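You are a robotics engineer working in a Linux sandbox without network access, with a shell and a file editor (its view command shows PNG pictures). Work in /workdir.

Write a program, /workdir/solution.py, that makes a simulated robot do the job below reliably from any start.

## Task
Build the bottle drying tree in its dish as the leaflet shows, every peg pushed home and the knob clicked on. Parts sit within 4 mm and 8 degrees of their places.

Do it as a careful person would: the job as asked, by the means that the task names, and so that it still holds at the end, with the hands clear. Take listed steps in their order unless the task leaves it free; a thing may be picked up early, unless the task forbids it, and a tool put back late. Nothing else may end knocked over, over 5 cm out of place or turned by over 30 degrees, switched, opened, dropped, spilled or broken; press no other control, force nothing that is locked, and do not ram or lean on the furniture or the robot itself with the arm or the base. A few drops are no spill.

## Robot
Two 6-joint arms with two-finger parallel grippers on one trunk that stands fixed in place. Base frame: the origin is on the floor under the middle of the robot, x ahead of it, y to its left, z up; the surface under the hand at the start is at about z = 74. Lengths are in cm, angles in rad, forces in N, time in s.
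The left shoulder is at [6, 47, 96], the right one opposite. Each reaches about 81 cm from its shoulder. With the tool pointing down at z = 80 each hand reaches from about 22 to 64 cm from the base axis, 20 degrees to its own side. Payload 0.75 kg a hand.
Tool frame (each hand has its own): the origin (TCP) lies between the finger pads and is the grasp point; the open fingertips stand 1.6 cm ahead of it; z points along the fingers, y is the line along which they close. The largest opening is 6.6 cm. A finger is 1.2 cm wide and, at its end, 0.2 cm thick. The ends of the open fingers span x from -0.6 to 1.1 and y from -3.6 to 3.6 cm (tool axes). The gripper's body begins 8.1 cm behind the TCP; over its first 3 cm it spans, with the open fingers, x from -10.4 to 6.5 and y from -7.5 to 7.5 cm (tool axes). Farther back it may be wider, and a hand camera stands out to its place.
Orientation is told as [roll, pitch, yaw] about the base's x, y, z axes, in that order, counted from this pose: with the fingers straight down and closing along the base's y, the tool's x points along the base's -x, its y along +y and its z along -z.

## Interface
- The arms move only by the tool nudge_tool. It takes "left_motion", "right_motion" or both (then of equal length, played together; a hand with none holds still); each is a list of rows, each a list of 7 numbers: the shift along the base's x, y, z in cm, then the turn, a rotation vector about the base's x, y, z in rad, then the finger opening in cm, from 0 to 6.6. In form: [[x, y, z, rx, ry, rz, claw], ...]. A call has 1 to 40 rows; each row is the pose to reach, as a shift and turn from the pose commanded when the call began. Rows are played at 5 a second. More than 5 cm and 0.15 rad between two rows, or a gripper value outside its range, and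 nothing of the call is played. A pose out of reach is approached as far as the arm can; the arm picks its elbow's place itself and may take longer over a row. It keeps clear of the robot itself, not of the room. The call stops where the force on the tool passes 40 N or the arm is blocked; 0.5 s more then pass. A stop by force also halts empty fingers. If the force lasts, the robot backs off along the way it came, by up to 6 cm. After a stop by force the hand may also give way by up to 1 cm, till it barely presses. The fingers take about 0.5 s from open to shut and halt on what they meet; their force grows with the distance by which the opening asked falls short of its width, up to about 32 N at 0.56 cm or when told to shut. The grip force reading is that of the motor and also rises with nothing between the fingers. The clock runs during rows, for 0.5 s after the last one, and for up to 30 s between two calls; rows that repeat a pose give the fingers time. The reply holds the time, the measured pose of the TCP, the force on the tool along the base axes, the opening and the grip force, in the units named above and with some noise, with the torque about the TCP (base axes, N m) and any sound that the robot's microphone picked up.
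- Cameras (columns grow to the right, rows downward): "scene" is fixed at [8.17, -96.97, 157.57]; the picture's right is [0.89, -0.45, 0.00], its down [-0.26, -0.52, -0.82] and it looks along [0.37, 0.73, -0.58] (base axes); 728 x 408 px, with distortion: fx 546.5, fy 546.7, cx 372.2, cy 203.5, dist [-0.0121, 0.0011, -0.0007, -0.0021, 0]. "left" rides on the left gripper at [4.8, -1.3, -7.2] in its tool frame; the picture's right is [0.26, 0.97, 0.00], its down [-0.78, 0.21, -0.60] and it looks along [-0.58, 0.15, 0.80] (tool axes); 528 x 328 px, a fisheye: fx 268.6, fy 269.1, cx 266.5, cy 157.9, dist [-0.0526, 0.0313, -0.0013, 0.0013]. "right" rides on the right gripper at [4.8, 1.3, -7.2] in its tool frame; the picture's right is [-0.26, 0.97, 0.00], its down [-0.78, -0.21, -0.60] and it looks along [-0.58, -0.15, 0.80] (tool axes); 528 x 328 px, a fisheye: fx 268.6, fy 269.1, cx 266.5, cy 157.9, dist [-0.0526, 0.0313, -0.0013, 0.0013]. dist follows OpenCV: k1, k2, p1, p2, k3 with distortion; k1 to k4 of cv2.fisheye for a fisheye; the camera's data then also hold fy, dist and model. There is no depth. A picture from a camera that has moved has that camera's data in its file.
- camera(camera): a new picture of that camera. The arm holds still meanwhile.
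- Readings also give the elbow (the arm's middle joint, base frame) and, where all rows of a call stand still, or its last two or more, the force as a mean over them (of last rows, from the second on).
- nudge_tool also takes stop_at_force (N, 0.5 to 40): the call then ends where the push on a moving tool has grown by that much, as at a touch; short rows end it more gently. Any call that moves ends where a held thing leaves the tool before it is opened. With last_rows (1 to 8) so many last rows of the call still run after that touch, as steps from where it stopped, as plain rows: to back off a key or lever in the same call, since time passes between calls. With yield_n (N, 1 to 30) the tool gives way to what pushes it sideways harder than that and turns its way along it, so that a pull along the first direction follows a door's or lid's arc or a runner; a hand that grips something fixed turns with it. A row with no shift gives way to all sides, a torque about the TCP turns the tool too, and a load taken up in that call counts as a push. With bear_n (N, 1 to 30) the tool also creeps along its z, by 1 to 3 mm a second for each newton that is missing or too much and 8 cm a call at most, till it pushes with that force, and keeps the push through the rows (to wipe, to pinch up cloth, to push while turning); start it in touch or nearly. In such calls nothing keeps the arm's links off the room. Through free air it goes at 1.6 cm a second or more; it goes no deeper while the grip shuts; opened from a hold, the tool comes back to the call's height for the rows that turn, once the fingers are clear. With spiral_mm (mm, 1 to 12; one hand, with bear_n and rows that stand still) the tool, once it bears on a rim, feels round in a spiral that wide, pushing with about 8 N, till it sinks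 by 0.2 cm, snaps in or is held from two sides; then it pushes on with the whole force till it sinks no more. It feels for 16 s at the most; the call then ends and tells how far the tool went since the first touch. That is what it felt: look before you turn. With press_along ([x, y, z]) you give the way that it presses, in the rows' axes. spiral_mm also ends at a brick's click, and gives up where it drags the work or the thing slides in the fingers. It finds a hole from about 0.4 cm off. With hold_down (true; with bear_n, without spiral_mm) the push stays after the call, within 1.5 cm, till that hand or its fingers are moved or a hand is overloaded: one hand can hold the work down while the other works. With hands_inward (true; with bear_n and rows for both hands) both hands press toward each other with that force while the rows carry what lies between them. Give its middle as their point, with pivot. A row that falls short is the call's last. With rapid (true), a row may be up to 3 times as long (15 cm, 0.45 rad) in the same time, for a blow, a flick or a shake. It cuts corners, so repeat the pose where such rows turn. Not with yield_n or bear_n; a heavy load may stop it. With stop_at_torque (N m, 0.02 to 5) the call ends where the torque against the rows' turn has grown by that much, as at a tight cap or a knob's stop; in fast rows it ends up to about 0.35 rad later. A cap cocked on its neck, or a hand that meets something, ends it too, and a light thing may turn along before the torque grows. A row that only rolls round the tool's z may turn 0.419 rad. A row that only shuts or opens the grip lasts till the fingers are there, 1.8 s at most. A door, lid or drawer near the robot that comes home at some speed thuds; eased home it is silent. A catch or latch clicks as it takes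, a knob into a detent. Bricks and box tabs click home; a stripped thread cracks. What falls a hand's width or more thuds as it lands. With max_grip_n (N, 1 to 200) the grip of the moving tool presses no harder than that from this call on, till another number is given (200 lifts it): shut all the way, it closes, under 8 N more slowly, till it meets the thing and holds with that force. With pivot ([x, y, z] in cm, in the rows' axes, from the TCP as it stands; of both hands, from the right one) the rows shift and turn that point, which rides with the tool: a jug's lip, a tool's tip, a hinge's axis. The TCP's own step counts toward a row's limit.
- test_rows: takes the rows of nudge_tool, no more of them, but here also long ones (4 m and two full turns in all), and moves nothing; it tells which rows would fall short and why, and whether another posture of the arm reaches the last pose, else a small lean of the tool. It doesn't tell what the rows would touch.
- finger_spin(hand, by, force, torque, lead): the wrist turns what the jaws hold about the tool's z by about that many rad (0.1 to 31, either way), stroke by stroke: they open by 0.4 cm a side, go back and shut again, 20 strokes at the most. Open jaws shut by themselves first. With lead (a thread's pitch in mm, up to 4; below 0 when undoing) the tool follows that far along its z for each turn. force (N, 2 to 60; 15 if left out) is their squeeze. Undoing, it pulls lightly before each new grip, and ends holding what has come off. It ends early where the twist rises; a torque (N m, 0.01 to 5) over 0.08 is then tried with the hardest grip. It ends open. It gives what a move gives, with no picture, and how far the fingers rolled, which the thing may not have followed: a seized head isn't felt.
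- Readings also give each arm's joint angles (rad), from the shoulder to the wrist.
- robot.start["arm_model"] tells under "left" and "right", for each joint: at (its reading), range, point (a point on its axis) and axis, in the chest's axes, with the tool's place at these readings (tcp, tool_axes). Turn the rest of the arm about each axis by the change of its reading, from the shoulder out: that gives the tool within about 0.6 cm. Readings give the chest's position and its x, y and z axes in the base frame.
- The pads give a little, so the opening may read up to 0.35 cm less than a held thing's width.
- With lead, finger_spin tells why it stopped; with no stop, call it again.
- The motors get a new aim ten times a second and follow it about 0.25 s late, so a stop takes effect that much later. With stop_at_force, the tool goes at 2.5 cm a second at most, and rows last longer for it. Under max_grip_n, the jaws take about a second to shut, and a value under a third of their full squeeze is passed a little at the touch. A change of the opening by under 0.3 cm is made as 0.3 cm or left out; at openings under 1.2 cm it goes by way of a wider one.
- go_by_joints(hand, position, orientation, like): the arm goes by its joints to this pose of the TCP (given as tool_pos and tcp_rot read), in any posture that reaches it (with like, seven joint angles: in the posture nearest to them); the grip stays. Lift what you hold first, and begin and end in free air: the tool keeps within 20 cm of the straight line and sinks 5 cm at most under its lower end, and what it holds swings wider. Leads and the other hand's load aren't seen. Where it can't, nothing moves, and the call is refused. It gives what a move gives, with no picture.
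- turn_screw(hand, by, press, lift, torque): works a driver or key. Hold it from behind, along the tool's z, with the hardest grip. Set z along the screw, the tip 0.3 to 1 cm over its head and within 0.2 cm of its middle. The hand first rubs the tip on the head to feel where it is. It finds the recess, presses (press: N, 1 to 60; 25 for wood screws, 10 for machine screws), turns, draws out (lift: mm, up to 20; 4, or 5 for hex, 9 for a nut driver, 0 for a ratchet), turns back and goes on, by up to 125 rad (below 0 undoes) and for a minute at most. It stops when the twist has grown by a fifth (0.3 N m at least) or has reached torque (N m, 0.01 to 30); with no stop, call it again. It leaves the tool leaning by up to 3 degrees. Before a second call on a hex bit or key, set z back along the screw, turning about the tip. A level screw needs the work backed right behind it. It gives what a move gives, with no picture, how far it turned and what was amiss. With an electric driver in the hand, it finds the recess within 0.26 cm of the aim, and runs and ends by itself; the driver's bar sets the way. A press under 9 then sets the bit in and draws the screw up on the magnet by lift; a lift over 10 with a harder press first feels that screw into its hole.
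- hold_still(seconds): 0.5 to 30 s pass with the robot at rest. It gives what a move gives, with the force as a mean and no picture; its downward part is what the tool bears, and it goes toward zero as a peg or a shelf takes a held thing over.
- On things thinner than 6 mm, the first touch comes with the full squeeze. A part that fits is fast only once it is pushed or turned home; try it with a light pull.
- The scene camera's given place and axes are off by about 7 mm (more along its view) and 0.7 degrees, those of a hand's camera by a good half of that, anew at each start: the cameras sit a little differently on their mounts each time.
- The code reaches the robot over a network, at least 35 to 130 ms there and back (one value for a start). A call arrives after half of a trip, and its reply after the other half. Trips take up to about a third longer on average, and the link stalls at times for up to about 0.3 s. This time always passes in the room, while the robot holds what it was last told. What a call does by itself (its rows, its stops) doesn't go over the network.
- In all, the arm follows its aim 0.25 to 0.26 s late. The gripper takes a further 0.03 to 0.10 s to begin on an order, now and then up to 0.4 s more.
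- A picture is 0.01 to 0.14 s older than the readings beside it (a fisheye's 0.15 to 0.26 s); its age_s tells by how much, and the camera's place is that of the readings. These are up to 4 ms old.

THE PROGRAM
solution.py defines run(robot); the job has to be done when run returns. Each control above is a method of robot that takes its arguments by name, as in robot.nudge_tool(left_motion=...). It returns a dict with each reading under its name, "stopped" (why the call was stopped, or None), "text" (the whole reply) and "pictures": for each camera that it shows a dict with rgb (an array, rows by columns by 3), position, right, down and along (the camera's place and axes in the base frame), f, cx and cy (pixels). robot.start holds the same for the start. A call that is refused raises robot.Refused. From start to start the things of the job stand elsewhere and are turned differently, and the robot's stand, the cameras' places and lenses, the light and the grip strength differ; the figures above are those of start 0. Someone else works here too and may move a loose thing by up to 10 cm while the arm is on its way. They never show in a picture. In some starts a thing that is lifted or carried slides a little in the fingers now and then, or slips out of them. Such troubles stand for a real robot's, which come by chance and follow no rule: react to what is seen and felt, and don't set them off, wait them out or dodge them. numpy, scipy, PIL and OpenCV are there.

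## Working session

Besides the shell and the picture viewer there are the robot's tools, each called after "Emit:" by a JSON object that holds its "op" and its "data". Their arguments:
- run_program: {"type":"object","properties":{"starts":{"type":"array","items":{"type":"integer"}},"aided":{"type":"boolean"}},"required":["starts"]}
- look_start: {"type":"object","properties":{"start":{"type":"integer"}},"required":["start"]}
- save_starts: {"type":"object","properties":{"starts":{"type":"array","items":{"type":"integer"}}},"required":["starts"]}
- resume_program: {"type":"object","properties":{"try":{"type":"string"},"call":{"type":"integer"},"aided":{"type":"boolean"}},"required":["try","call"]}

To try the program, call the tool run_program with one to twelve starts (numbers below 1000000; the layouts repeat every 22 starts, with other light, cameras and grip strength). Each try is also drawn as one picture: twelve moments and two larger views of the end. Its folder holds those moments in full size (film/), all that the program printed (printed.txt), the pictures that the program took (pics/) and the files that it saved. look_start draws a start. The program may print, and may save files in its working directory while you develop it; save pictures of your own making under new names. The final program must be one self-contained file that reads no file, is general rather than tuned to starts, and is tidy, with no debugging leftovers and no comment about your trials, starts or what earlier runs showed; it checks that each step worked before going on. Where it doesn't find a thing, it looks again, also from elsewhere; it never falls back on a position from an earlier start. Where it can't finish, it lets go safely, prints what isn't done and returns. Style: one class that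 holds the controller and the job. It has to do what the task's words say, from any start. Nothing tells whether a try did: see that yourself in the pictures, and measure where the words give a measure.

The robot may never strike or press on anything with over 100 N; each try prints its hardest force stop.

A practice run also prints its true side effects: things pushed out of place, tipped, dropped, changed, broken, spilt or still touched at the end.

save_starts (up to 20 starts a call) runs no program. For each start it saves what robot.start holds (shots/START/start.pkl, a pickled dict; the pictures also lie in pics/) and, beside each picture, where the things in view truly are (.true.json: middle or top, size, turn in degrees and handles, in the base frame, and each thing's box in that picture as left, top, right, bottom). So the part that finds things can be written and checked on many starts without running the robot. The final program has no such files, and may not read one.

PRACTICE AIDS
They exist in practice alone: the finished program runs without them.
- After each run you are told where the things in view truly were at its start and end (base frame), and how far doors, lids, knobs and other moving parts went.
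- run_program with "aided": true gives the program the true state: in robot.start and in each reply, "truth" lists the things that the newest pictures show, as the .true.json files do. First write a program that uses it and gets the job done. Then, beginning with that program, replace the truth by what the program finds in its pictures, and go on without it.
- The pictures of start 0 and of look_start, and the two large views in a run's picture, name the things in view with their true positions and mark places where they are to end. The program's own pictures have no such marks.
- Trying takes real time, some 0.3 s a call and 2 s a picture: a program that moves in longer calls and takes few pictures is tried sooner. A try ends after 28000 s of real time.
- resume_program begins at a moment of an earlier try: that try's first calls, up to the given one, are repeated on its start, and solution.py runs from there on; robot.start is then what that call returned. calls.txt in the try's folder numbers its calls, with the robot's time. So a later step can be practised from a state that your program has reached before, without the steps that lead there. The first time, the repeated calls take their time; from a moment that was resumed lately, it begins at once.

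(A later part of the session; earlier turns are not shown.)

```bash
cd /workdir; cat src/00_head.py src/10_arms.py src/15_room.py
```

```text
"""Builds the bottle drying tree: three hubs with four pegs each, the cup and the knob.

Lengths are in cm, angles in rad and forces in N. Poses are 4 x 4 matrices in the base frame.
"""
from itertools import product
from types import SimpleNamespace as Record

import cv2
import numpy as np
from scipy.spatial.distance import cdist
from scipy.spatial.transform import Rotation

HANDS = ("left", "right")
UP = np.array([0.0, 0.0, 1.0])
FINGERS_DOWN = np.diag([-1.0, 1.0, -1.0])
QUARTER = np.pi / 2
STILL = np.eye(4)

# The arms.
JOINT_SIGN = {"left": -1.0, "right": 1.0}
UPPER_ARM = np.array([5.955, 0.0, 30.0])
FOREARM = 30.0
HAND_LENGTH = 19.97
JOINT_LOW = np.array([-3.0, -1.75, 0.5, -2.95, 0.16, -2.95])
JOINT_HIGH = np.array([3.0, 1.17, 3.0, 2.95, 2.12, 2.95])
DEAD_BAND = np.array([0.006, 0.012, 0.010, 0.002, 0.005, 0.006])
DITHER = DEAD_BAND * [1, 1, -1, 1, 1, 1]
TREMBLE = (1.3, 1.3, -1.2, -1.2, 1.0, 1.0, -0.8, -0.8, 0.0)
TRIM_GAIN = np.array([0.5, 0.5, 0.45, 0.3, 0.4, 0.3])
SAG = np.array([0.0, 4.2e-4, 2.8e-4, 1e-3, 0.0, 0.0])
STIFFNESS = np.array([7000, 26000, 22000, 3000, 7500, 2000])
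NO_PUSH = np.zeros(3)
OPEN = 6.6
PAD = np.array([0.3, 0.0, 0.8])

# The room that things take up, as balls (x, y, z, radius).
FINGER_BALLS = np.array([(0, 0.1, 1.3, 0.35), (0.75, 0.1, 1.3, 0.35), (-0.2, 0.3, 0.3, 0.45), (0.7, 0.3, 0.3, 0.45),
                         (-0.5, 0.7, -1, 0.7), (0.7, 0.7, -1, 0.7), (-0.8, 1.2, -2.4, 0.9), (0.8, 1.2, -2.4, 0.9),
                         (-0.8, 3, -4.3, 1.4), (0.8, 3, -4.3, 1.4), (-1, 1.4, -4.5, 1.3), (1, 1.4, -4.5, 1.3),
                         (0, 2.4, -6.8, 2.5)])
BODY_BALLS = np.array([(0, -4.5, -10.2, 3), (0, 4.5, -10.2, 3), (0, 0, -11.5, 4), (4.7, -1, -9, 2.3), (4.7, 1, -9, 2.3),
                       (-7.8, 0, -10.2, 3), (-4.5, 0, -12, 3.3), (0, 0, -16, 3.8)])
PLATFORM = np.array([18.2, 83.3])
LEAFLET_SLANT = 0.45

# The kit.
BOARD = 75.0
POST_HALF = 0.8
POST_HEIGHT = 1.62
DISH_SEAT = 2.6
HUB_SEAT = 5.38
CUP_SEAT = 3.5
SOCKET_SLANT = 0.715
SOCKET_MOUTH = np.array([3.21, 0.0, 3.42])
PEG_LENGTH = 8.2
PEG_COLLAR = 2.3
SOCKET_DEPTH = 1.9
HOLE_HALF = 0.85
STACK = ("dish", "hub", "hub", "hub", "cup", "knob")

# How each kind is handled: the height at which it is gripped, with which leans of the hand and which opening, the
# width that the grip then reads, and how far the hand backs off; the way that the part goes onto its seat, and
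# the pushes for that.
LEANS = (0.0, 0.17, 0.35, 0.5, 0.65, 0.8, 1.0)
STROKE_LEANS = LEANS + (0.73, 0.87)
FALLEN_LEANS = (0.65, 0.8, 1.0, 1.15, 1.3, 1.45)
LYING = 0.7
KIT = {
    "dish": Record(count=1),
    "peg": Record(count=12, height=4.1, leans=LEANS[:4], opening=3.2, width=1.05, retreat=7.0,
                  way=2.0, pushes=range(3, 25, 3)),
    "hub": Record(count=3, height=6.65, leans=LEANS, opening=2.9, width=1.49, retreat=4.5,
                  way=1.6, pushes=(0, 2, 4)),
    "cup": Record(count=1, height=4.1, leans=LEANS, opening=2.6, width=0.85, retreat=4.5,
                  way=1.6, pushes=(0, 2, 4)),
    "knob": Record(count=1, height=2.3, leans=LEANS, opening=4.4, width=2.87, retreat=5.0,
                   way=1.3, pushes=range(3, 34, 3)),
    "holder": Record(count=12),
}
# Grips on a lying peg and on one that the other hand holds: the lean, the shift along the peg and the cost. Only a
# grip from the tip serves to push the peg home; one near the plug leaves room for that.
CROSSWISE = [(side * (QUARTER + slant), shift, cost + abs(slant))
             for side in (1, -1) for slant in (-0.6, -0.3, 0, 0.3, 0.6)
             for shift, cost in ((-3.1, 0.3), (-0.2, 0.0), (0.7, 2.0), (1.8, 2.2), (2.9, 2.4))]
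TAKING_OVER = ([(lean, shift, shift) for lean in (0.0, 0.35) for shift in (0.0, 1.0, 1.7, 2.1)]
               + [(lean, -3.1, 8.0) for lean in (1.6, 2.1, -1.6, -2.1)])
NARROW = 2.4
ENTERED = 0.24
FIRM = 0.7
HOME = 0.3
KEY_PLAY = 0.05
RISE = (0.0, 0.6, 1.0)
PAIR_HEADINGS = np.radians(np.arange(60, 121, 10))
PEG_SPINS = np.linspace(-1.2, 1.2, 7)
PLAY = {"hub": [0.006, 0.006, 0.035, 0.05, 0.05, 0.02], "cup": [0.006, 0.006, 0.001, 0.05, 0.05, 0.02],
        "peg": [0.015, 0.015, 0.001, 0.04, 0.04, 0.1], "knob": [0.015, 0.015, 0.001, 0.04, 0.04, 0.1]}
# The tries at a seat: how far aside each one aims, and the push under which the part has to enter.
FEELERS = (((0, 0), 6), ((0, 0), 6), ((0, 0), 9), ((0.22, 0), 9), ((-0.22, 0), 9), ((0, 0.22), 9), ((0, -0.22), 9),
           ((0, 0), 15))


def unit(v):
    v = np.asarray(v, float)
    return v / np.linalg.norm(v)


def sideways(vector, direction):
    return np.linalg.norm(np.cross(vector, direction))


def turn(vector):
    return cv2.Rodrigues(np.asarray(vector, float))[0]


def turn_of(matrix):
    return Rotation.from_matrix(matrix).as_rotvec()


def about_y(angle):
    c, s = np.cos(angle), np.sin(angle)
    return np.array([[c, 0.0, s], [0.0, 1.0, 0.0], [-s, 0.0, c]])


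def about_z(angle):
    c, s = np.cos(angle), np.sin(angle)
    return np.array([[c, -s, 0.0], [s, c, 0.0], [0.0, 0.0, 1.0]])


def pose(rotation=np.eye(3), place=(0.0, 0.0, 0.0)):
    frame = np.eye(4)
    frame[:3, :3], frame[:3, 3] = rotation, place
    return frame


def inverse(frame):
    return pose(frame[:3, :3].T, -frame[:3, :3].T @ frame[:3, 3])


def carry(frame, points):
    return np.asarray(points, float) @ frame[:3, :3].T + frame[:3, 3]


def shifted(frame, shift):
    return pose(frame[:3, :3], frame[:3, 3] + shift)


def nudged(frame, twist):
    """The frame turned about its own origin by twist[:3] and shifted by twist[3:]."""
    return pose(turn(twist[:3]) @ frame[:3, :3], frame[:3, 3] + twist[3:])


def twist_between(start, end):
    return np.r_[turn_of(end[:3, :3] @ start[:3, :3].T), end[:3, 3] - start[:3, 3]]


def heading(frame):
    return np.arctan2(frame[1, 0], frame[0, 0])


def tilt_of(frame):
    return np.arccos(np.clip(frame[2, 2], -1, 1))


def wrapped(angle, period=2 * np.pi):
    return (angle + period / 2) % period - period / 2


def hand_turn(yaw, lean=0.0):
    """Fingers down, then leant to point outwards along the heading yaw."""
    return about_z(yaw) @ about_y(-lean) @ FINGERS_DOWN


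def raised(frame, height):
    """The frame shifted along its own z."""
    return shifted(frame, frame[:3, 2] * height)


def spun(frame, angle):
    """The frame turned about its own z."""
    return frame @ pose(about_z(angle))


def swing_about(frame, angle):
    """The motion that turns things about the plumb line through a frame's origin."""
    return pose(about_z(angle), frame[:3, 3] - about_z(angle) @ frame[:3, 3])


def hold_on(kind, lean, yaw=0.0, shift=0.0):
    """The tool's pose in the frame of a part that it grips; a hub is gripped by the flats of its post."""
    yaw, ahead = (yaw + QUARTER / 2, 0.35 * lean) if kind == "hub" else (yaw, 0.0)
    rotation = hand_turn(yaw, lean)
    return pose(rotation, about_z(yaw) @ [ahead, 0, KIT[kind].height + shift] - rotation @ PAD)


def crosswise(part, hold):
    return part.kind == "peg" and hold[2, 2] > -0.75


def middle_of(kind, frame):
    return carry(frame, UP * BOUNDS[kind][0])


def lever(arm):
    """The matrix that gives the twist at the end of a lever arm from that at its root."""
    return np.block([[np.eye(3), np.zeros((3, 3))], [np.cross(np.eye(3), arm).T, np.eye(3)]])


def both(rotation):
    """The matrix that turns both halves of a twist."""
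    return np.kron(np.eye(2), rotation)


def fan(doubt, step):
    """Angles to either side that cover a doubt."""
    angles = np.arange(0, min(3 * doubt, 0.8) + 1e-6, step)
    return np.r_[-angles[:0:-1], angles]


def placed(frame, balls):
    return np.c_[carry(frame, balls[:, :3]), balls[:, 3]]


def gap_between(balls, others):
    return (cdist(balls[:, :3], others[:, :3]) - balls[:, 3:] - others[:, 3]).min(initial=np.inf)


def shadowed(points, balls):
    """Which points lie in or behind one of the balls, seen from the origin."""
    ranges = np.linalg.norm(points, axis=1)[:, None]
    ahead = points @ balls[:, :3].T / ranges
    return ((ahead > 0) & (ahead < ranges) & ((balls[:, :3] ** 2).sum(1) - ahead ** 2 < balls[:, 3] ** 2)).any(1)


def ring(count, radius, height, size):
    return [(radius * np.cos(a), radius * np.sin(a), height, size) for a in np.arange(count) * 2 * np.pi / count]


def lathe(profile, rings, outlines, frame=np.eye(4), dome=None):
    """A solid of revolution; rings and outlines number the corners and sides that show as edges.

    A dome on its top is given by its radius, its rise, its middle's height and the latitude at which it begins.
    """
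    if dome:
        radius, rise, height, first = dome
        profile = profile + [(radius * np.cos(a), height + rise * np.sin(a)) for a in np.linspace(first, QUARTER, 20)]
    profile = np.array(profile, float)
    low = profile[:, 1].min() - 0.1
    polygon = np.vstack([profile, profile[::-1] * [-1, 1]])
    cells = np.round((polygon + [0.2, -low]) * 50).astype(np.int32)
    section = np.zeros((cells[:, 1].max() + 5, cells[:, 0].max() + 5), np.uint8)
    cv2.fillPoly(section, [cells], 1)
    section = cv2.erode(section, np.ones((3, 3), np.uint8))[:, 10:] > 0
    return Record(round=True, profile=profile, rings=rings, outlines=outlines, frame=frame, dome=dome,
                  low=low, section=section)


def square_post(height, yaw):
    return Record(round=False, frame=pose(about_z(yaw), UP * height))


def contains(solid, points):
    x, y, z = np.moveaxis(carry(inverse(solid.frame), points), -1, 0)
    if solid.round:
        rows, columns = solid.section.shape
        return solid.section[np.clip(((z - solid.low) * 50 + 0.5).astype(int), 0, rows - 1),
                             np.minimum((np.hypot(x, y) * 50 + 0.5).astype(int), columns - 1)]
    side = np.maximum(abs(x), abs(y))
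    return ((side < POST_HALF - 0.02) & (z > -0.1) & (z < POST_HEIGHT - 0.02)
            & (side + z < POST_HALF + POST_HEIGHT - 0.18))


def edges(solid, eye, step):
    """Points on the creases of a solid and on its outline from the eye, with their tangents."""
    eye = carry(inverse(solid.frame), eye)
    points, tangents = [], []

    def line(a, b, tangent):
        count = max(1, int(np.linalg.norm(b - a) / step))
        points.append(a + (np.arange(count)[:, None] + 0.5) / count * (b - a))
        tangents.append(np.tile(tangent, (count, 1)))

    if solid.round:
        for r, z in solid.profile[list(solid.rings)]:
            a = np.linspace(0, 2 * np.pi, int(np.clip(2 * np.pi * r / step, 10, 140)), endpoint=False)
            points.append(np.c_[r * np.cos(a), r * np.sin(a), np.full(len(a), z)])
            tangents.append(np.c_[-np.sin(a), np.cos(a), np.zeros(len(a))])
        for k in solid.outlines:
            (r0, z0), (r1, z1) = solid.profile[k:k + 2]
            out, up = unit([z1 - z0, r0 - r1])
            cosine = (out * r0 + up * (z0 - eye[2])) / (out * np.hypot(*eye[:2]) + 1e-9)
            if abs(cosine) < 0.97:
                for side in (-1, 1):
                    spin = about_z(np.arctan2(eye[1], eye[0]) + side * np.arccos(cosine))
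                    line(spin @ [r0, 0, z0], spin @ [r1, 0, z1], spin @ [-up, 0, out])
        if solid.dome:
            radius, rise, height, first = solid.dome
            scale = np.array([radius, radius, rise])
            sight = (eye - height * UP) / scale
            a = np.linspace(0, 2 * np.pi, int(2 * np.pi * radius / step), endpoint=False)
            spokes = np.c_[np.cos(a), np.sin(a)] @ np.linalg.svd(sight[None])[2][1:]
            rim = sight / (sight @ sight) + spokes * np.sqrt(max(1 - 1 / (sight @ sight), 0))
            points.append((rim * scale + height * UP)[rim[:, 2] > np.sin(first)])
            tangents.append(np.cross(unit(sight), spokes)[rim[:, 2] > np.sin(first)] * scale / radius)
    else:
        h, top, neck = POST_HALF, POST_HALF - 0.15, POST_HEIGHT - 0.15
        for k in range(4):
            spin = about_z(k * QUARTER)
            for a, b in (([h, -h, 0], [h, h, 0]), ([h, h, 0], [h, h, neck]),
                         ([h, -h, neck], [h, h, neck]),
                         ([top, -top, POST_HEIGHT], [top, top, POST_HEIGHT])):
                line(spin @ a, spin @ b, unit(spin @ b - spin @ a))
    if not points:
        return np.zeros((0, 3)), np.zeros((0, 3))
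    return carry(solid.frame, np.vstack(points)), np.vstack(tangents) @ solid.frame[:3, :3].T


def hole_edges(_):
    """Points round the square hole in a cup's underside, with their tangents."""
    side = np.c_[np.full(12, HOLE_HALF), np.linspace(-0.7, 0.7, 12), np.zeros(12)]
    spins = [about_z(k * QUARTER) for k in range(4)]
    return np.vstack([side @ spin.T for spin in spins]), np.repeat([spin[:, 1] for spin in spins], 12, axis=0)


def socket_frame(k):
    """The mouth of a hub's socket in the hub's frame, z pointing out of it."""
    return pose(about_z(k * QUARTER)) @ pose(about_y(SOCKET_SLANT), SOCKET_MOUTH)


SHAPES = {
    "dish": [lathe([(0, 0), (8.6, 0), (9.48, 2.31), (8.96, 2.31), (8.05, 0.79), (3.0, 0.79), (2.03, DISH_SEAT),
                    (0, DISH_SEAT)], (2, 3, 4, 5, 6), (1, 5)), square_post(DISH_SEAT, 0.0)],
    "hub": [lathe([(0, 0), (1.7, 0), (1.7, HUB_SEAT - 0.03), (0, HUB_SEAT - 0.03)], (1, 2), (1,)),
            square_post(HUB_SEAT, QUARTER / 2)]
           + [lathe([(0, -3), (0.92, -3), (0.92, 0), (0.61, 0), (0.61, -2), (0, -2)], (2, 3), (1,),
                    socket_frame(k)) for k in range(4)],
    "peg": [lathe([(0, 0), (0.56, 0), (0.56, PEG_COLLAR), (0.875, PEG_COLLAR), (0.875, 2.6), (0.6, 2.6)],
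                  (1, 3, 4), (1, 5), dome=(0.6, 0.6, PEG_LENGTH - 0.6, 0))],
    "holder": [lathe([(0.7, 0), (1.07, 0), (1.07, 1.55), (0.7, 1.55), (0.7, 0)], (1, 2), (1,))],
    "cup": [lathe([(0, 0), (1.7, 0), (1.7, 1.9), (2.7, 2.0), (2.98, 3.78), (2.72, 3.78), (2.48, 2.22), (0.49, 2.22),
                   (0.49, 4.7), (0.4, 4.8), (0, 4.8)], (1, 4, 5, 6, 7, 9), (1, 3, 7))],
    "knob": [lathe([(0, 0), (0.99, 0), (0.99, 1.37)], (1,), (1,), dome=(1.5, 1.255, 2.31, -0.85))],
}

BALLS = {
    "dish": np.array(ring(32, 8.6, 1.4, 1.1) + [(0, 0, 1.2, 2.4), (0, 0, 3.3, 1.1)]),
    "hub": np.array(ring(4, 2.8, 2.95, 1.15) + [(0, 0, 1.5, 1.8), (0, 0, 3.8, 1.8), (0, 0, 6.1, 1.1)]),
    "peg": np.array([(0, 0, z, 0.65) for z in np.linspace(0.6, 7.6, 9)] + [(0, 0, 2.45, 0.85)]),
    "holder": np.array([(0, 0, 0.8, 1.25)]),
    "cup": np.array(ring(10, 2.2, 3.0, 0.9) + [(0, 0, 1.4, 1.8), (0, 0, 4.2, 0.65)]),
    "knob": np.array([(0, 0, 0.9, 1.1), (0, 0, 2.2, 1.5)]),
}

# Seeing.
WOBBLE = 0.002
GAMMA = 2.2
GAZE = unit([-0.25, 0.0, 1.0])
GLANCE = (-0.3, 0.8, 0.0)
SIGHT_STEPS = np.r_[0.08, 0.16, 0.26, np.arange(0.4, 4, 0.14), np.arange(4, 19, 0.3)]
BOUNDS = {"dish": (1.5, 9.5), "hub": (3.5, 4.2), "peg": (4.1, 4.3), "holder": (0.8, 1.4), "cup": (2.6, 3.4),
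          "knob": (1.9, 2.2)}
FOOTPRINT = {"dish": 9.4, "hub": 3.2, "peg": 1.1, "holder": 1.1, "cup": 2.6, "knob": 1.4}
COLOUR = {"dish": "red", "hub": "red", "peg": "pale", "cup": "teal", "knob": "pale"}
CONVINCING = 0.72
< truncated lines 364-490 >
...---- motion

    def note(self, reply):
        """Keeps the newest readings, and whether the knob was last heard to go on or to come off."""
        self.reading, heard = reply, str(reply.get("heard"))
        self.clicked = (self.clicked or "snap" in heard or "click" in heard) and "pop" not in heard

    def play(self, paths, **options):
        """Plays joint aims, given for each hand's name, as rows. False if the call was cut short."""
        count = max(len(path) for path in paths.values())
        for first in range(0, count, 40):
            rows, aims = {}, {}
            for hand, path in paths.items():
                arm, rows[hand + "_motion"] = self.arms[hand], []
                for k in range(first, min(count, first + 40)):
                    aims[hand] = self.chain(arm, path[min(k, len(path) - 1)])[0]
                    twist = twist_between(arm.aim, aims[hand]).tolist()
                    rows[hand + "_motion"].append(twist[3:] + twist[:3] + [float(arm.opening)])
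            self.note(self.robot.nudge_tool(**rows, **options))
            for hand in paths:
                self.arms[hand].aim = aims[hand]
            if self.reading["stopped"] or "out of reach" in self.reading["text"]:
                for hand in paths:
                    self.take_aim(self.arms[hand])
                return False
        return True

    def take_aim(self, arm):
        """Makes the commanded pose known by sending the arm to where it is."""
        q = self.joints(arm)
        arm.aim = self.chain(arm, self.aim_for(arm, q))[0]
        angles = Rotation.from_matrix(arm.aim[:3, :3] @ FINGERS_DOWN).as_euler("xyz")
        try:
            self.note(self.robot.go_by_joints(hand=arm.name, position=arm.aim[:3, 3].tolist(),
                                              orientation=angles.tolist(), like=np.insert(q, 2, 0).tolist()))
        except self.robot.Refused:
            arm.aim = self.read_pose(arm.name)

    def aimed(self, arm):
        return self.solve(arm, arm.aim)

    def between(self, arm, start, end, pace):
        """Joint aims from start to end, the start left out, with rows of at most pace cm."""
        count = int(abs(end - start).max() / 0.15) + 1
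        while True:
            path = [start + (end - start) * k / count for k in range(count + 1)]
            tools = [self.chain(arm, q)[0] for q in path]
            twists = np.array([twist_between(a, b) for a, b in zip(tools, tools[1:])])
            excess = max(np.linalg.norm(twists[:, :3], axis=1).max() * 28,
                         np.linalg.norm(twists[:, 3:], axis=1).max()) / pace
            if excess <= 1:
                return path[1:]
            count = max(count + 1, int(count * excess))

    def perform(self, paths):
        """Plays joint aims and checks that the arms got through with what they hold."""
        complete = self.play(paths)
        for arm in self.arms.values():
            if arm.load and self.width(arm) < KIT[arm.load.part.kind].width / 2:
                self.lose(arm)
                raise Trouble("a part slipped out of the fingers")
        if not complete:
            raise Trouble("an arm was stopped on its way")

    def through(self, aims, pace=3.5):
        """Moves through joint aims, given for each hand's name."""
        paths = {}
        for hand, stations in aims.items():
            path = [self.aimed(self.arms[hand])]
            for q in stations:
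                path += self.between(self.arms[hand], path[-1], q, pace)
            paths[hand] = path[1:] + path[-1:]
        self.perform(paths)

    def aim_for(self, arm, q, push=NO_PUSH):
        """The aim that holds the soft joints at q against their weight, with the tool pushing by a force."""
        tool, axes, pivots = self.chain(arm, q)
        weight = np.cross(axes, (tool[:3, 3] + pivots[3]) / 2 - pivots)[:, 2]
        return q + SAG * weight + arm.trim + np.cross(axes, tool[:3, 3] - pivots) @ push / STIFFNESS

    def leading(self, arm, tools):
        """Aims for closely spaced true poses; each joint's aim leads it by its friction."""
        q, aims = self.joints(arm), []
        stations = [self.joints_for(arm, tool) for tool in tools]
        ways = np.clip((self.aimed(arm) - self.aim_for(arm, q)) / DEAD_BAND, -1, 1)
        for previous, q in zip([q] + stations, stations):
            ways = np.clip(ways + (q - previous) / 0.004, -1, 1)
            aims.append(self.aim_for(arm, q) + DEAD_BAND * ways)
        return aims

    def slide(self, goals, step=1.0):
        """Moves tools along straight lines; goals are pairs of an arm and a true pose."""
        aims = {}
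        for arm, goal in goals:
            start = self.tool(arm)
            twist = twist_between(start, goal)
            count = int(max(np.linalg.norm(twist[3:]), 25 * np.linalg.norm(twist[:3])) / step) + 1
            aims[arm.name] = self.leading(arm, [nudged(start, twist * k / count) for k in range(1, count + 1)])
        self.through(aims)

    def shake(self, moves, sizes=TREMBLE):
        """Makes short moves (arm, true pose, push) with the aims trembling, which frees the joints of friction."""
        shares = np.minimum(np.arange(1, len(sizes) + 1) / (0.6 * len(sizes)), 1)
        paths = {}
        for arm, goal, push in moves:
            start, end = self.aimed(arm), self.aim_for(arm, self.joints_for(arm, goal), push)
            paths[arm.name] = [start + (end - start) * share + DITHER * size for share, size in zip(shares, sizes)]
        self.perform(paths)

    def inch(self, goals):
        """Makes a short step in free air, and trims the aims so that the next step like it is more exact."""
        self.shake([(arm, goal, NO_PUSH) for arm, goal in goals])
        for arm, goal in goals:
            arm.trim = np.clip(arm.trim + TRIM_GAIN * (self.joints_for(arm, goal) - self.joints(arm)), -0.03, 0.03)

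    def relax(self, arms):
        """Ends a push without pulling."""
        self.shake([(arm, self.tool(arm), NO_PUSH) for arm in arms], np.zeros(6))

    def grip(self, arms, opening):
        for arm in arms:
            arm.opening = opening
        self.play({arm.name: [self.aimed(arm)] * 2 for arm in arms})

    # ---------------------------------------------------------------- room

    def those(self, kind=None, *states):
        return [part for part in self.parts if kind in (None, part.kind) and part.state in states]

    def unfound(self):
        return [part for part in self.those(None, "missing", "glimpsed") if part.kind != "holder"]

    def lying(self, kind):
        return [part for part in self.those(kind, "loose") if tilt_of(part.frame) > LYING]

    def ready_pegs(self):
        return [peg for peg in self.those("peg", "loose", "held") if peg not in self.lying("peg")]

    def in_hand(self, arm):
        """The held part's pose in the tool's frame."""
        return self.true_mount(arm) @ arm.load.frame

    def place_of(self, part):
        for arm in self.arms.values():
            if arm.load and arm.load.part is part:
                return self.tool(arm) @ self.in_hand(arm)
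        return part.frame

    def obstacles(self, skip=(), motion=STILL):
        """The balls of all standing parts, after a motion of the tree."""
        balls = [np.zeros((0, 4))]
        for part in self.those(None, "glimpsed", "loose", "built"):
            frame = motion @ part.frame if part.state == "built" or part is self.dish else part.frame
            if part not in skip:
                balls += [placed(frame, BALLS[kind]) for kind in [part.kind] + ["holder"] * part.rack]
        return np.vstack(balls)

    def arm_balls(self, arm, q, opening, laden=False):
        tool, _, pivots = self.chain(arm, q + arm.errors[:6])
        finger = FINGER_BALLS + [0, opening / 2, 0, 0]
        balls = [finger, finger * [1, -1, 1, 1], BODY_BALLS]
        if laden and arm.load:
            balls.append(placed(self.in_hand(arm), BALLS[arm.load.part.kind]))
        forearm = np.c_[np.linspace(pivots[3], pivots[2], 6), np.full(6, 3.8)]
        return np.vstack([placed(tool, np.vstack(balls)), forearm]) + [*arm.errors[18:], 0]

    def headroom(self, balls, floor=BOARD):
        """The least distance of balls from the floor, the leaflet and the robot's platform."""
        x, _, z, radius = balls.T
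        leaflet = (self.leaflet_foot() - x) * np.cos(LEAFLET_SLANT) + (z - BOARD) * np.sin(LEAFLET_SLANT)
        beyond = balls[:, [0, 2]] - PLATFORM
        platform = np.linalg.norm(np.maximum(beyond, 0), axis=1) + np.minimum(beyond.max(1), 0)
        return (np.min([z - floor, leaflet, platform], 0) - radius).min()

    @staticmethod
    def strain(q):
        """Grows as the joints near their limits or the arm its full stretch."""
        margin = np.minimum(q - JOINT_LOW, JOINT_HIGH - q)
        return np.inf if margin.min() < 0 else (np.maximum(1 - margin / 0.45, 0) ** 2).sum() * 2

    def effort(self, arm, tools, opening, obstacles, least=0.25, floor=BOARD, laden=False):
        """How awkward and how cramped the worst of these poses is; infinite if one cannot be taken."""
        joints = [self.joints_for(arm, tool) for tool in tools]
        strain = max(map(self.strain, joints))
        if strain == np.inf:
            return np.inf
        balls = np.vstack([self.arm_balls(arm, q, opening, laden) for q in joints])
        gap = min(gap_between(balls, obstacles), self.headroom(balls, floor))
        if balls[:, 0].min() < PLATFORM[0] + 8:
            as_read = Record(**{**vars(arm), "errors": np.zeros(21)})
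            gap = min([gap] + [self.headroom(self.arm_balls(as_read, q, opening), 0) for q in joints])
        return np.inf if gap < least else strain + 2 * max(1 - (gap - least) / 1.5, 0) ** 2

    def safe_floor(self):
        """Hands keep above the tallest part while there is one whose place is not known."""
        return BOARD + (PEG_LENGTH if self.unfound() else 0)

    def parking(self, arm):
        return pose(hand_turn(0.3 * arm.sign), (28, -35 * arm.sign, 100))

    def route(self, arm, goal):
        """Joint angles that lead clear of everything to a pose, or None."""
        other = self.other(arm)
        theirs = self.arm_balls(other, self.joints(other), self.width(other), True) + [0, 0, 0, 1]
        obstacles, floor = np.vstack([self.obstacles(), theirs]), self.safe_floor()
        opening = max(arm.opening, self.width(arm))

        def gaps(q):
            balls = self.arm_balls(arm, q, opening, True)
            lowest = (balls[:, 2] - balls[:, 3]).min()
            return np.array([gap_between(balls, obstacles), self.headroom(balls), lowest - floor])

        def moved(q, twist):
            return np.clip(self.joints_for(arm, nudged(self.true_tool(arm, q), twist)), JOINT_LOW, JOINT_HIGH)

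        def lifted(q, height):
            inward = unit((arm.shoulder - self.true_tool(arm, q)[:3, 3]) * [1, 1, 0])
            return moved(q, np.r_[0, 0, 0, height * (UP + 0.3 * inward)])

        start, end = self.joints(arm), self.joints_for(arm, goal)
        ends = [(self.true_tool(arm, q)[:3, 3], gaps(q) - 0.3) for q in (start, end)]

        def free(q, margin):
            """Each gap has to reach the margin, but may narrow towards an end that is cramped itself."""
            place, widening = self.true_tool(arm, q)[:3, 3], margin / np.array([12, 12, 3])
            needs = [least + widening * np.linalg.norm(place - point) for point, least in ends]
            return all(gaps(q) > np.minimum(np.minimum(*needs), margin))

        def passable(stations, margin):
            return all(free(q, margin) for a, b in zip(stations, stations[1:]) for q in self.between(arm, a, b, 1.5))

        detours = [[]] + [[lifted((start + end) / 2, height)] for height in (5, 10)]
        detours += [[lifted(start, a), lifted(end, b)]
                    for a, b in ((4, 4), (10, 4), (4, 10), (10, 10), (16, 5), (5, 16), (18, 18))]
        for detour in detours:
            if passable([start, *detour, end], 1.8):
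                return [*detour, end]
        chance, paths = np.random.default_rng(0), ([[start]], [[end]])
        for k in range(600):
            own, theirs, margin = paths[k % 2], paths[1 - k % 2], max(1.8 - k / 300, 0.6)
            path = own[chance.integers(len(own))]
            path = path + [moved(path[-1], chance.normal([0, 0, 0, -1, 0, 3], [0.12] * 3 + [3] * 3))]
            if passable(path[-2:], margin):
                own.append(path)
                rest = theirs[chance.integers(len(theirs))]
                if passable([path[-1], rest[-1]], margin):
                    return (path + rest[::-1])[::1 - 2 * (k % 2)][1:]
        return None

    def travel(self, arm, goal):
        """Moves to a pose through free air; the other arm, if it is idle, makes room there and on the way."""
        other = self.other(arm)
        room = gap_between(self.arm_balls(arm, self.joints_for(arm, goal), OPEN, True),
                           self.arm_balls(other, self.joints(other), OPEN, True))
        if other.way_out is not None:
            stations = self.route(arm, goal) if room > 0 else None
        else:
            stations = self.route(arm, goal) if room > 9 else None
        if stations is None and other.way_out is None:
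            aside = self.route(other, self.parking(other))
            if aside:
                self.through({other.name: [self.aim_for(other, q) for q in aside]})
                stations = self.route(arm, goal)
        if stations is None:
            raise Trouble("there is no free way for the arm")
        arm.trim *= np.exp(-abs(stations[-1] - self.joints(arm)).max())
        ways = np.clip((stations[-1] - [self.joints(arm), *stations][-2]) / 0.02, -1, 1)
        aims = [self.aim_for(arm, q) for q in stations]
        self.through({arm.name: aims[:-1] + [aims[-1] + DEAD_BAND * ways] * 2})

    def bearing(self, arm, point):
        return np.arctan2(*(point - arm.shoulder)[1::-1])

    def vantage(self, arm, target, swing, lean, distance, avoid):
        """A pose near the wanted one from which the hand's camera sees a place, past what it holds; or None."""
        gaze = unit(GAZE + np.multiply(GLANCE, [1, -np.sign(arm.mount[1, 3]), 1]) * bool(arm.load))
        obstacles, floor, best = np.vstack([self.obstacles(), *avoid]), self.safe_floor(), (np.inf, None)
        changes = sorted((abs(a) + 1.5 * abs(b) + 1.2 * c, a, b, c) for a in (0, 0.3, -0.3, 0.7, -0.7, 1.3, -1.3)
                         for b in (0, 0.2, -0.2, 0.45, -0.45) for c in (0, 0.3, 0.7, 1.2))
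        for cost, a, b, c in changes:
            if cost >= best[0]:
                break
            rotation = hand_turn(self.bearing(arm, target) + swing + a, min(lean + b, 1.15))
            tool = pose(rotation, target - rotation @ gaze * distance * (1 + c))
            cost += 0.5 * self.effort(arm, [tool], OPEN, obstacles, 2.0, floor, True)
            if cost < best[0]:
                best = (cost, tool)
        return best[1]
```

```bash
cd /workdir; sed -n 362,380p src/00_head.py; sed -n 1,115p src/10_arms.py
```

```text
COLOUR = {"dish": "red", "hub": "red", "peg": "pale", "cup": "teal", "knob": "pale"}
CONVINCING = 0.72
# How a standing part and a fallen one stand out: rings (height, radius) within it, and the gap to a ring around it.
STANDING = {"dish": ([(1.0, 7.5), (1.0, 4.0)], 3.5), "hub": ([(1.0, 1.2), (3.0, 1.2), (5.0, 1.2)], 3.5),
            "cup": ([(3.6, 2.2), (2.5, 1.0)], 1.6), "knob": ([(2.3, 0.9)], 1.3),
            "peg": ([(3.0, 0.2), (4.5, 0.2), (6.0, 0.2), (7.5, 0.2)], 1.1)}
FALLEN = {"hub": ([(2.5, 1.2)], 3.8), "cup": ([(2.3, 1.2)], 2.8), "knob": ([(1.3, 0.8)], 1.8),
          "peg": ([(0.7, 0.2)], 1.1)}
# The tilts in which a part comes to rest, be it on its side or across the board's edge.
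TILTS = {"hub": (1.15, 2.1), "cup": (0.37, 1.1, 1.4), "knob": (1.35,), "peg": (0.0, 1.62)}
CIRCUIT = ((0.0, 0.2, 21), (0.8, 0.4, 16), (-0.6, 0.5, 14), (0.2, 0.0, 12))
DISH_GUESSES = ((46, 0), (38, 8), (38, -8), (54, 8), (54, -8))
BOARD_SPOTS = ((45, -30), (45, 30), (30, -14), (30, 14), (54, -16), (54, 16), (28, 0), (32, -34), (32, 34),
               (56, -36), (56, 36), (42, -14), (42, 14), (60, 0), (22, -20), (22, 20), (44, -44), (44, 44))
SHOW_PLACES = np.array(list(product((30, 37, 44), (-16, -8, 0, 8, 16), (104, 110))), float)


def rests(kind):
    """The poses in which a part may have come to rest with its middle over the origin."""
    frames, (middle, radius) = [], BOUNDS[kind]
    for tilt in TILTS[kind]:
        rotation = about_y(tilt) @ about_z(QUARTER / 2 * (kind == "hub"))
        lowest = (BALLS[kind][:, :3] @ rotation[2] - BALLS[kind][:, 3]).min()
        frame = pose(rotation, [-middle * np.sin(tilt), 0, -lowest])
        yaws = np.linspace(0, 2 * np.pi, int(11 * radius * np.sin(tilt)) + 1, endpoint=False)
        frames += [pose(about_z(yaw)) @ frame for yaw in yaws]
    return frames


class Trouble(Exception):
    """A step that did not work."""


class TreeBuilder:
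    """Controls both arms, keeps track of the parts, and does the job."""

    def __init__(self, robot):
        self.robot = robot
        self.reading = robot.start
        self.clicked = False
        self.arms = {hand: self.new_arm(hand, 21 * k) for k, hand in enumerate(HANDS)}
        kinds = [kind for kind, entry in KIT.items() for _ in range(entry.count)]
        self.parts = [self.new_part(kind, 42 + 6 * k) for k, kind in enumerate(kinds)]
        self.dish = self.parts[0]
        self.built = []
        self.site = None
        self.lag = 0.0
        self.barred = 0
        self.idle = 0
        spread = np.r_[0.012, 0.015, 0.02, 0.035, 0.035, 0.035, [WOBBLE] * 6, [0.006] * 3, [0.4] * 3, 0.3, 0.3, 0.5]
        self.doubt = np.diag(np.r_[spread, spread, np.zeros(6 * len(kinds))] ** 2)

    def new_arm(self, hand, slot):
        """errors: joint offsets, their passing wobble, the camera's turn and shift, the base's shift."""
        start = self.robot.start
        shoulder = np.add(start["chest position"], start["arm_model"][hand]["point"][1])
        tool = self.read_pose(hand)
        return Record(name=hand, slot=slot, shoulder=shoulder, sign=JOINT_SIGN[hand], aim=tool,
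                      mount=inverse(tool) @ self.given_camera(start["pictures"][hand]), errors=np.zeros(21),
                      seen_at=None, pads_seen=[], knows_fingers=False, calibrated=False, trim=np.zeros(6),
                      opening=OPEN, load=None, way_out=None)

    @staticmethod
    def new_part(kind, slot):
        """state: missing, glimpsed (from one place), loose, held or built. astray: it may have fallen over."""
        return Record(slot=slot, kind=kind, state="missing", frame=np.eye(4), seen_from=None, misses=0, sought=False,
                      astray=kind == "cup", rack=kind == "peg", keyed=kind == "hub", parent=None, seat=None,
                      proud=0.0, pressings=0, collar=0.0)

    def other(self, arm):
        return self.arms["left" if arm.name == "right" else "right"]

    # ---------------------------------------------------------------- kinematics

    @staticmethod
    def chain(arm, q):
        """The tool's pose, and each joint's axis and a point on it."""
        waist = about_z(arm.sign * q[0])
        upper = waist @ about_y(q[1])
        fore = upper @ about_y(q[2])
        roll = fore @ about_z(arm.sign * q[3])
        hand = roll @ about_y(q[4])
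        elbow = arm.shoulder + upper @ UPPER_ARM
        wrist = elbow + FOREARM * fore[:, 2]
        tool = pose(hand @ about_z(arm.sign * q[5]), wrist + HAND_LENGTH * hand[:, 2])
        axes = np.array([arm.sign * UP, waist[:, 1], waist[:, 1], arm.sign * fore[:, 2], roll[:, 1],
                         arm.sign * hand[:, 2]])
        return tool, axes, np.array([arm.shoulder, arm.shoulder, elbow, wrist, wrist, wrist])

    def jacobian(self, arm, q, point=None):
        """Turn and shift of a point of the tool for each joint's motion."""
        tool, axes, pivots = self.chain(arm, q)
        point = tool[:3, 3] if point is None else point
        return np.vstack([axes.T, np.cross(axes, point - pivots).T])

    @staticmethod
    def solve(arm, tool):
        """Joint angles for a pose, elbow up; a pose beyond reach gives the stretched arm."""
        wrist = tool[:3, 3] - HAND_LENGTH * tool[:3, 2] - arm.shoulder
        upper, kink = np.linalg.norm(UPPER_ARM), np.arctan2(UPPER_ARM[0], UPPER_ARM[2])
        bend = np.arccos(np.clip((wrist @ wrist - upper ** 2 - FOREARM ** 2) / (2 * upper * FOREARM), -1, 1))
        waist = np.arctan2(wrist[1], wrist[0])
        lift = (np.arctan2(np.hypot(*wrist[:2]), wrist[2]) - kink
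                - np.arctan2(FOREARM * np.sin(bend), upper + FOREARM * np.cos(bend)))
        rest = (about_z(waist) @ about_y(lift + bend + kink)).T @ tool[:3, :3]
        return np.array([arm.sign * waist, lift, bend + kink, arm.sign * np.arctan2(rest[1, 2], rest[0, 2]),
                         np.arccos(np.clip(rest[2, 2], -1, 1)), arm.sign * np.arctan2(rest[2, 1], -rest[2, 0])])

    def joints_for(self, arm, tool):
        """The joint readings at which the tool truly has this pose."""
        return self.solve(arm, shifted(tool, -arm.errors[18:])) - arm.errors[:6] - arm.errors[6:12]

    def true_tool(self, arm, q):
        return shifted(self.chain(arm, q + arm.errors[:6] + arm.errors[6:12])[0], arm.errors[18:])

    def read_pose(self, hand):
        angles = Rotation.from_euler("xyz", self.reading[hand + "_tcp_rot"]).as_matrix()
        return pose(angles @ FINGERS_DOWN, self.reading[hand + "_tool_pos"])

    def joints(self, arm):
        return self.solve(arm, self.read_pose(arm.name))

    def tool(self, arm):
        return self.true_tool(arm, self.joints(arm))

    def width(self, arm):
        return self.reading[arm.name + "_width"]

    # ---------------------------------------------------------------- motion
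```

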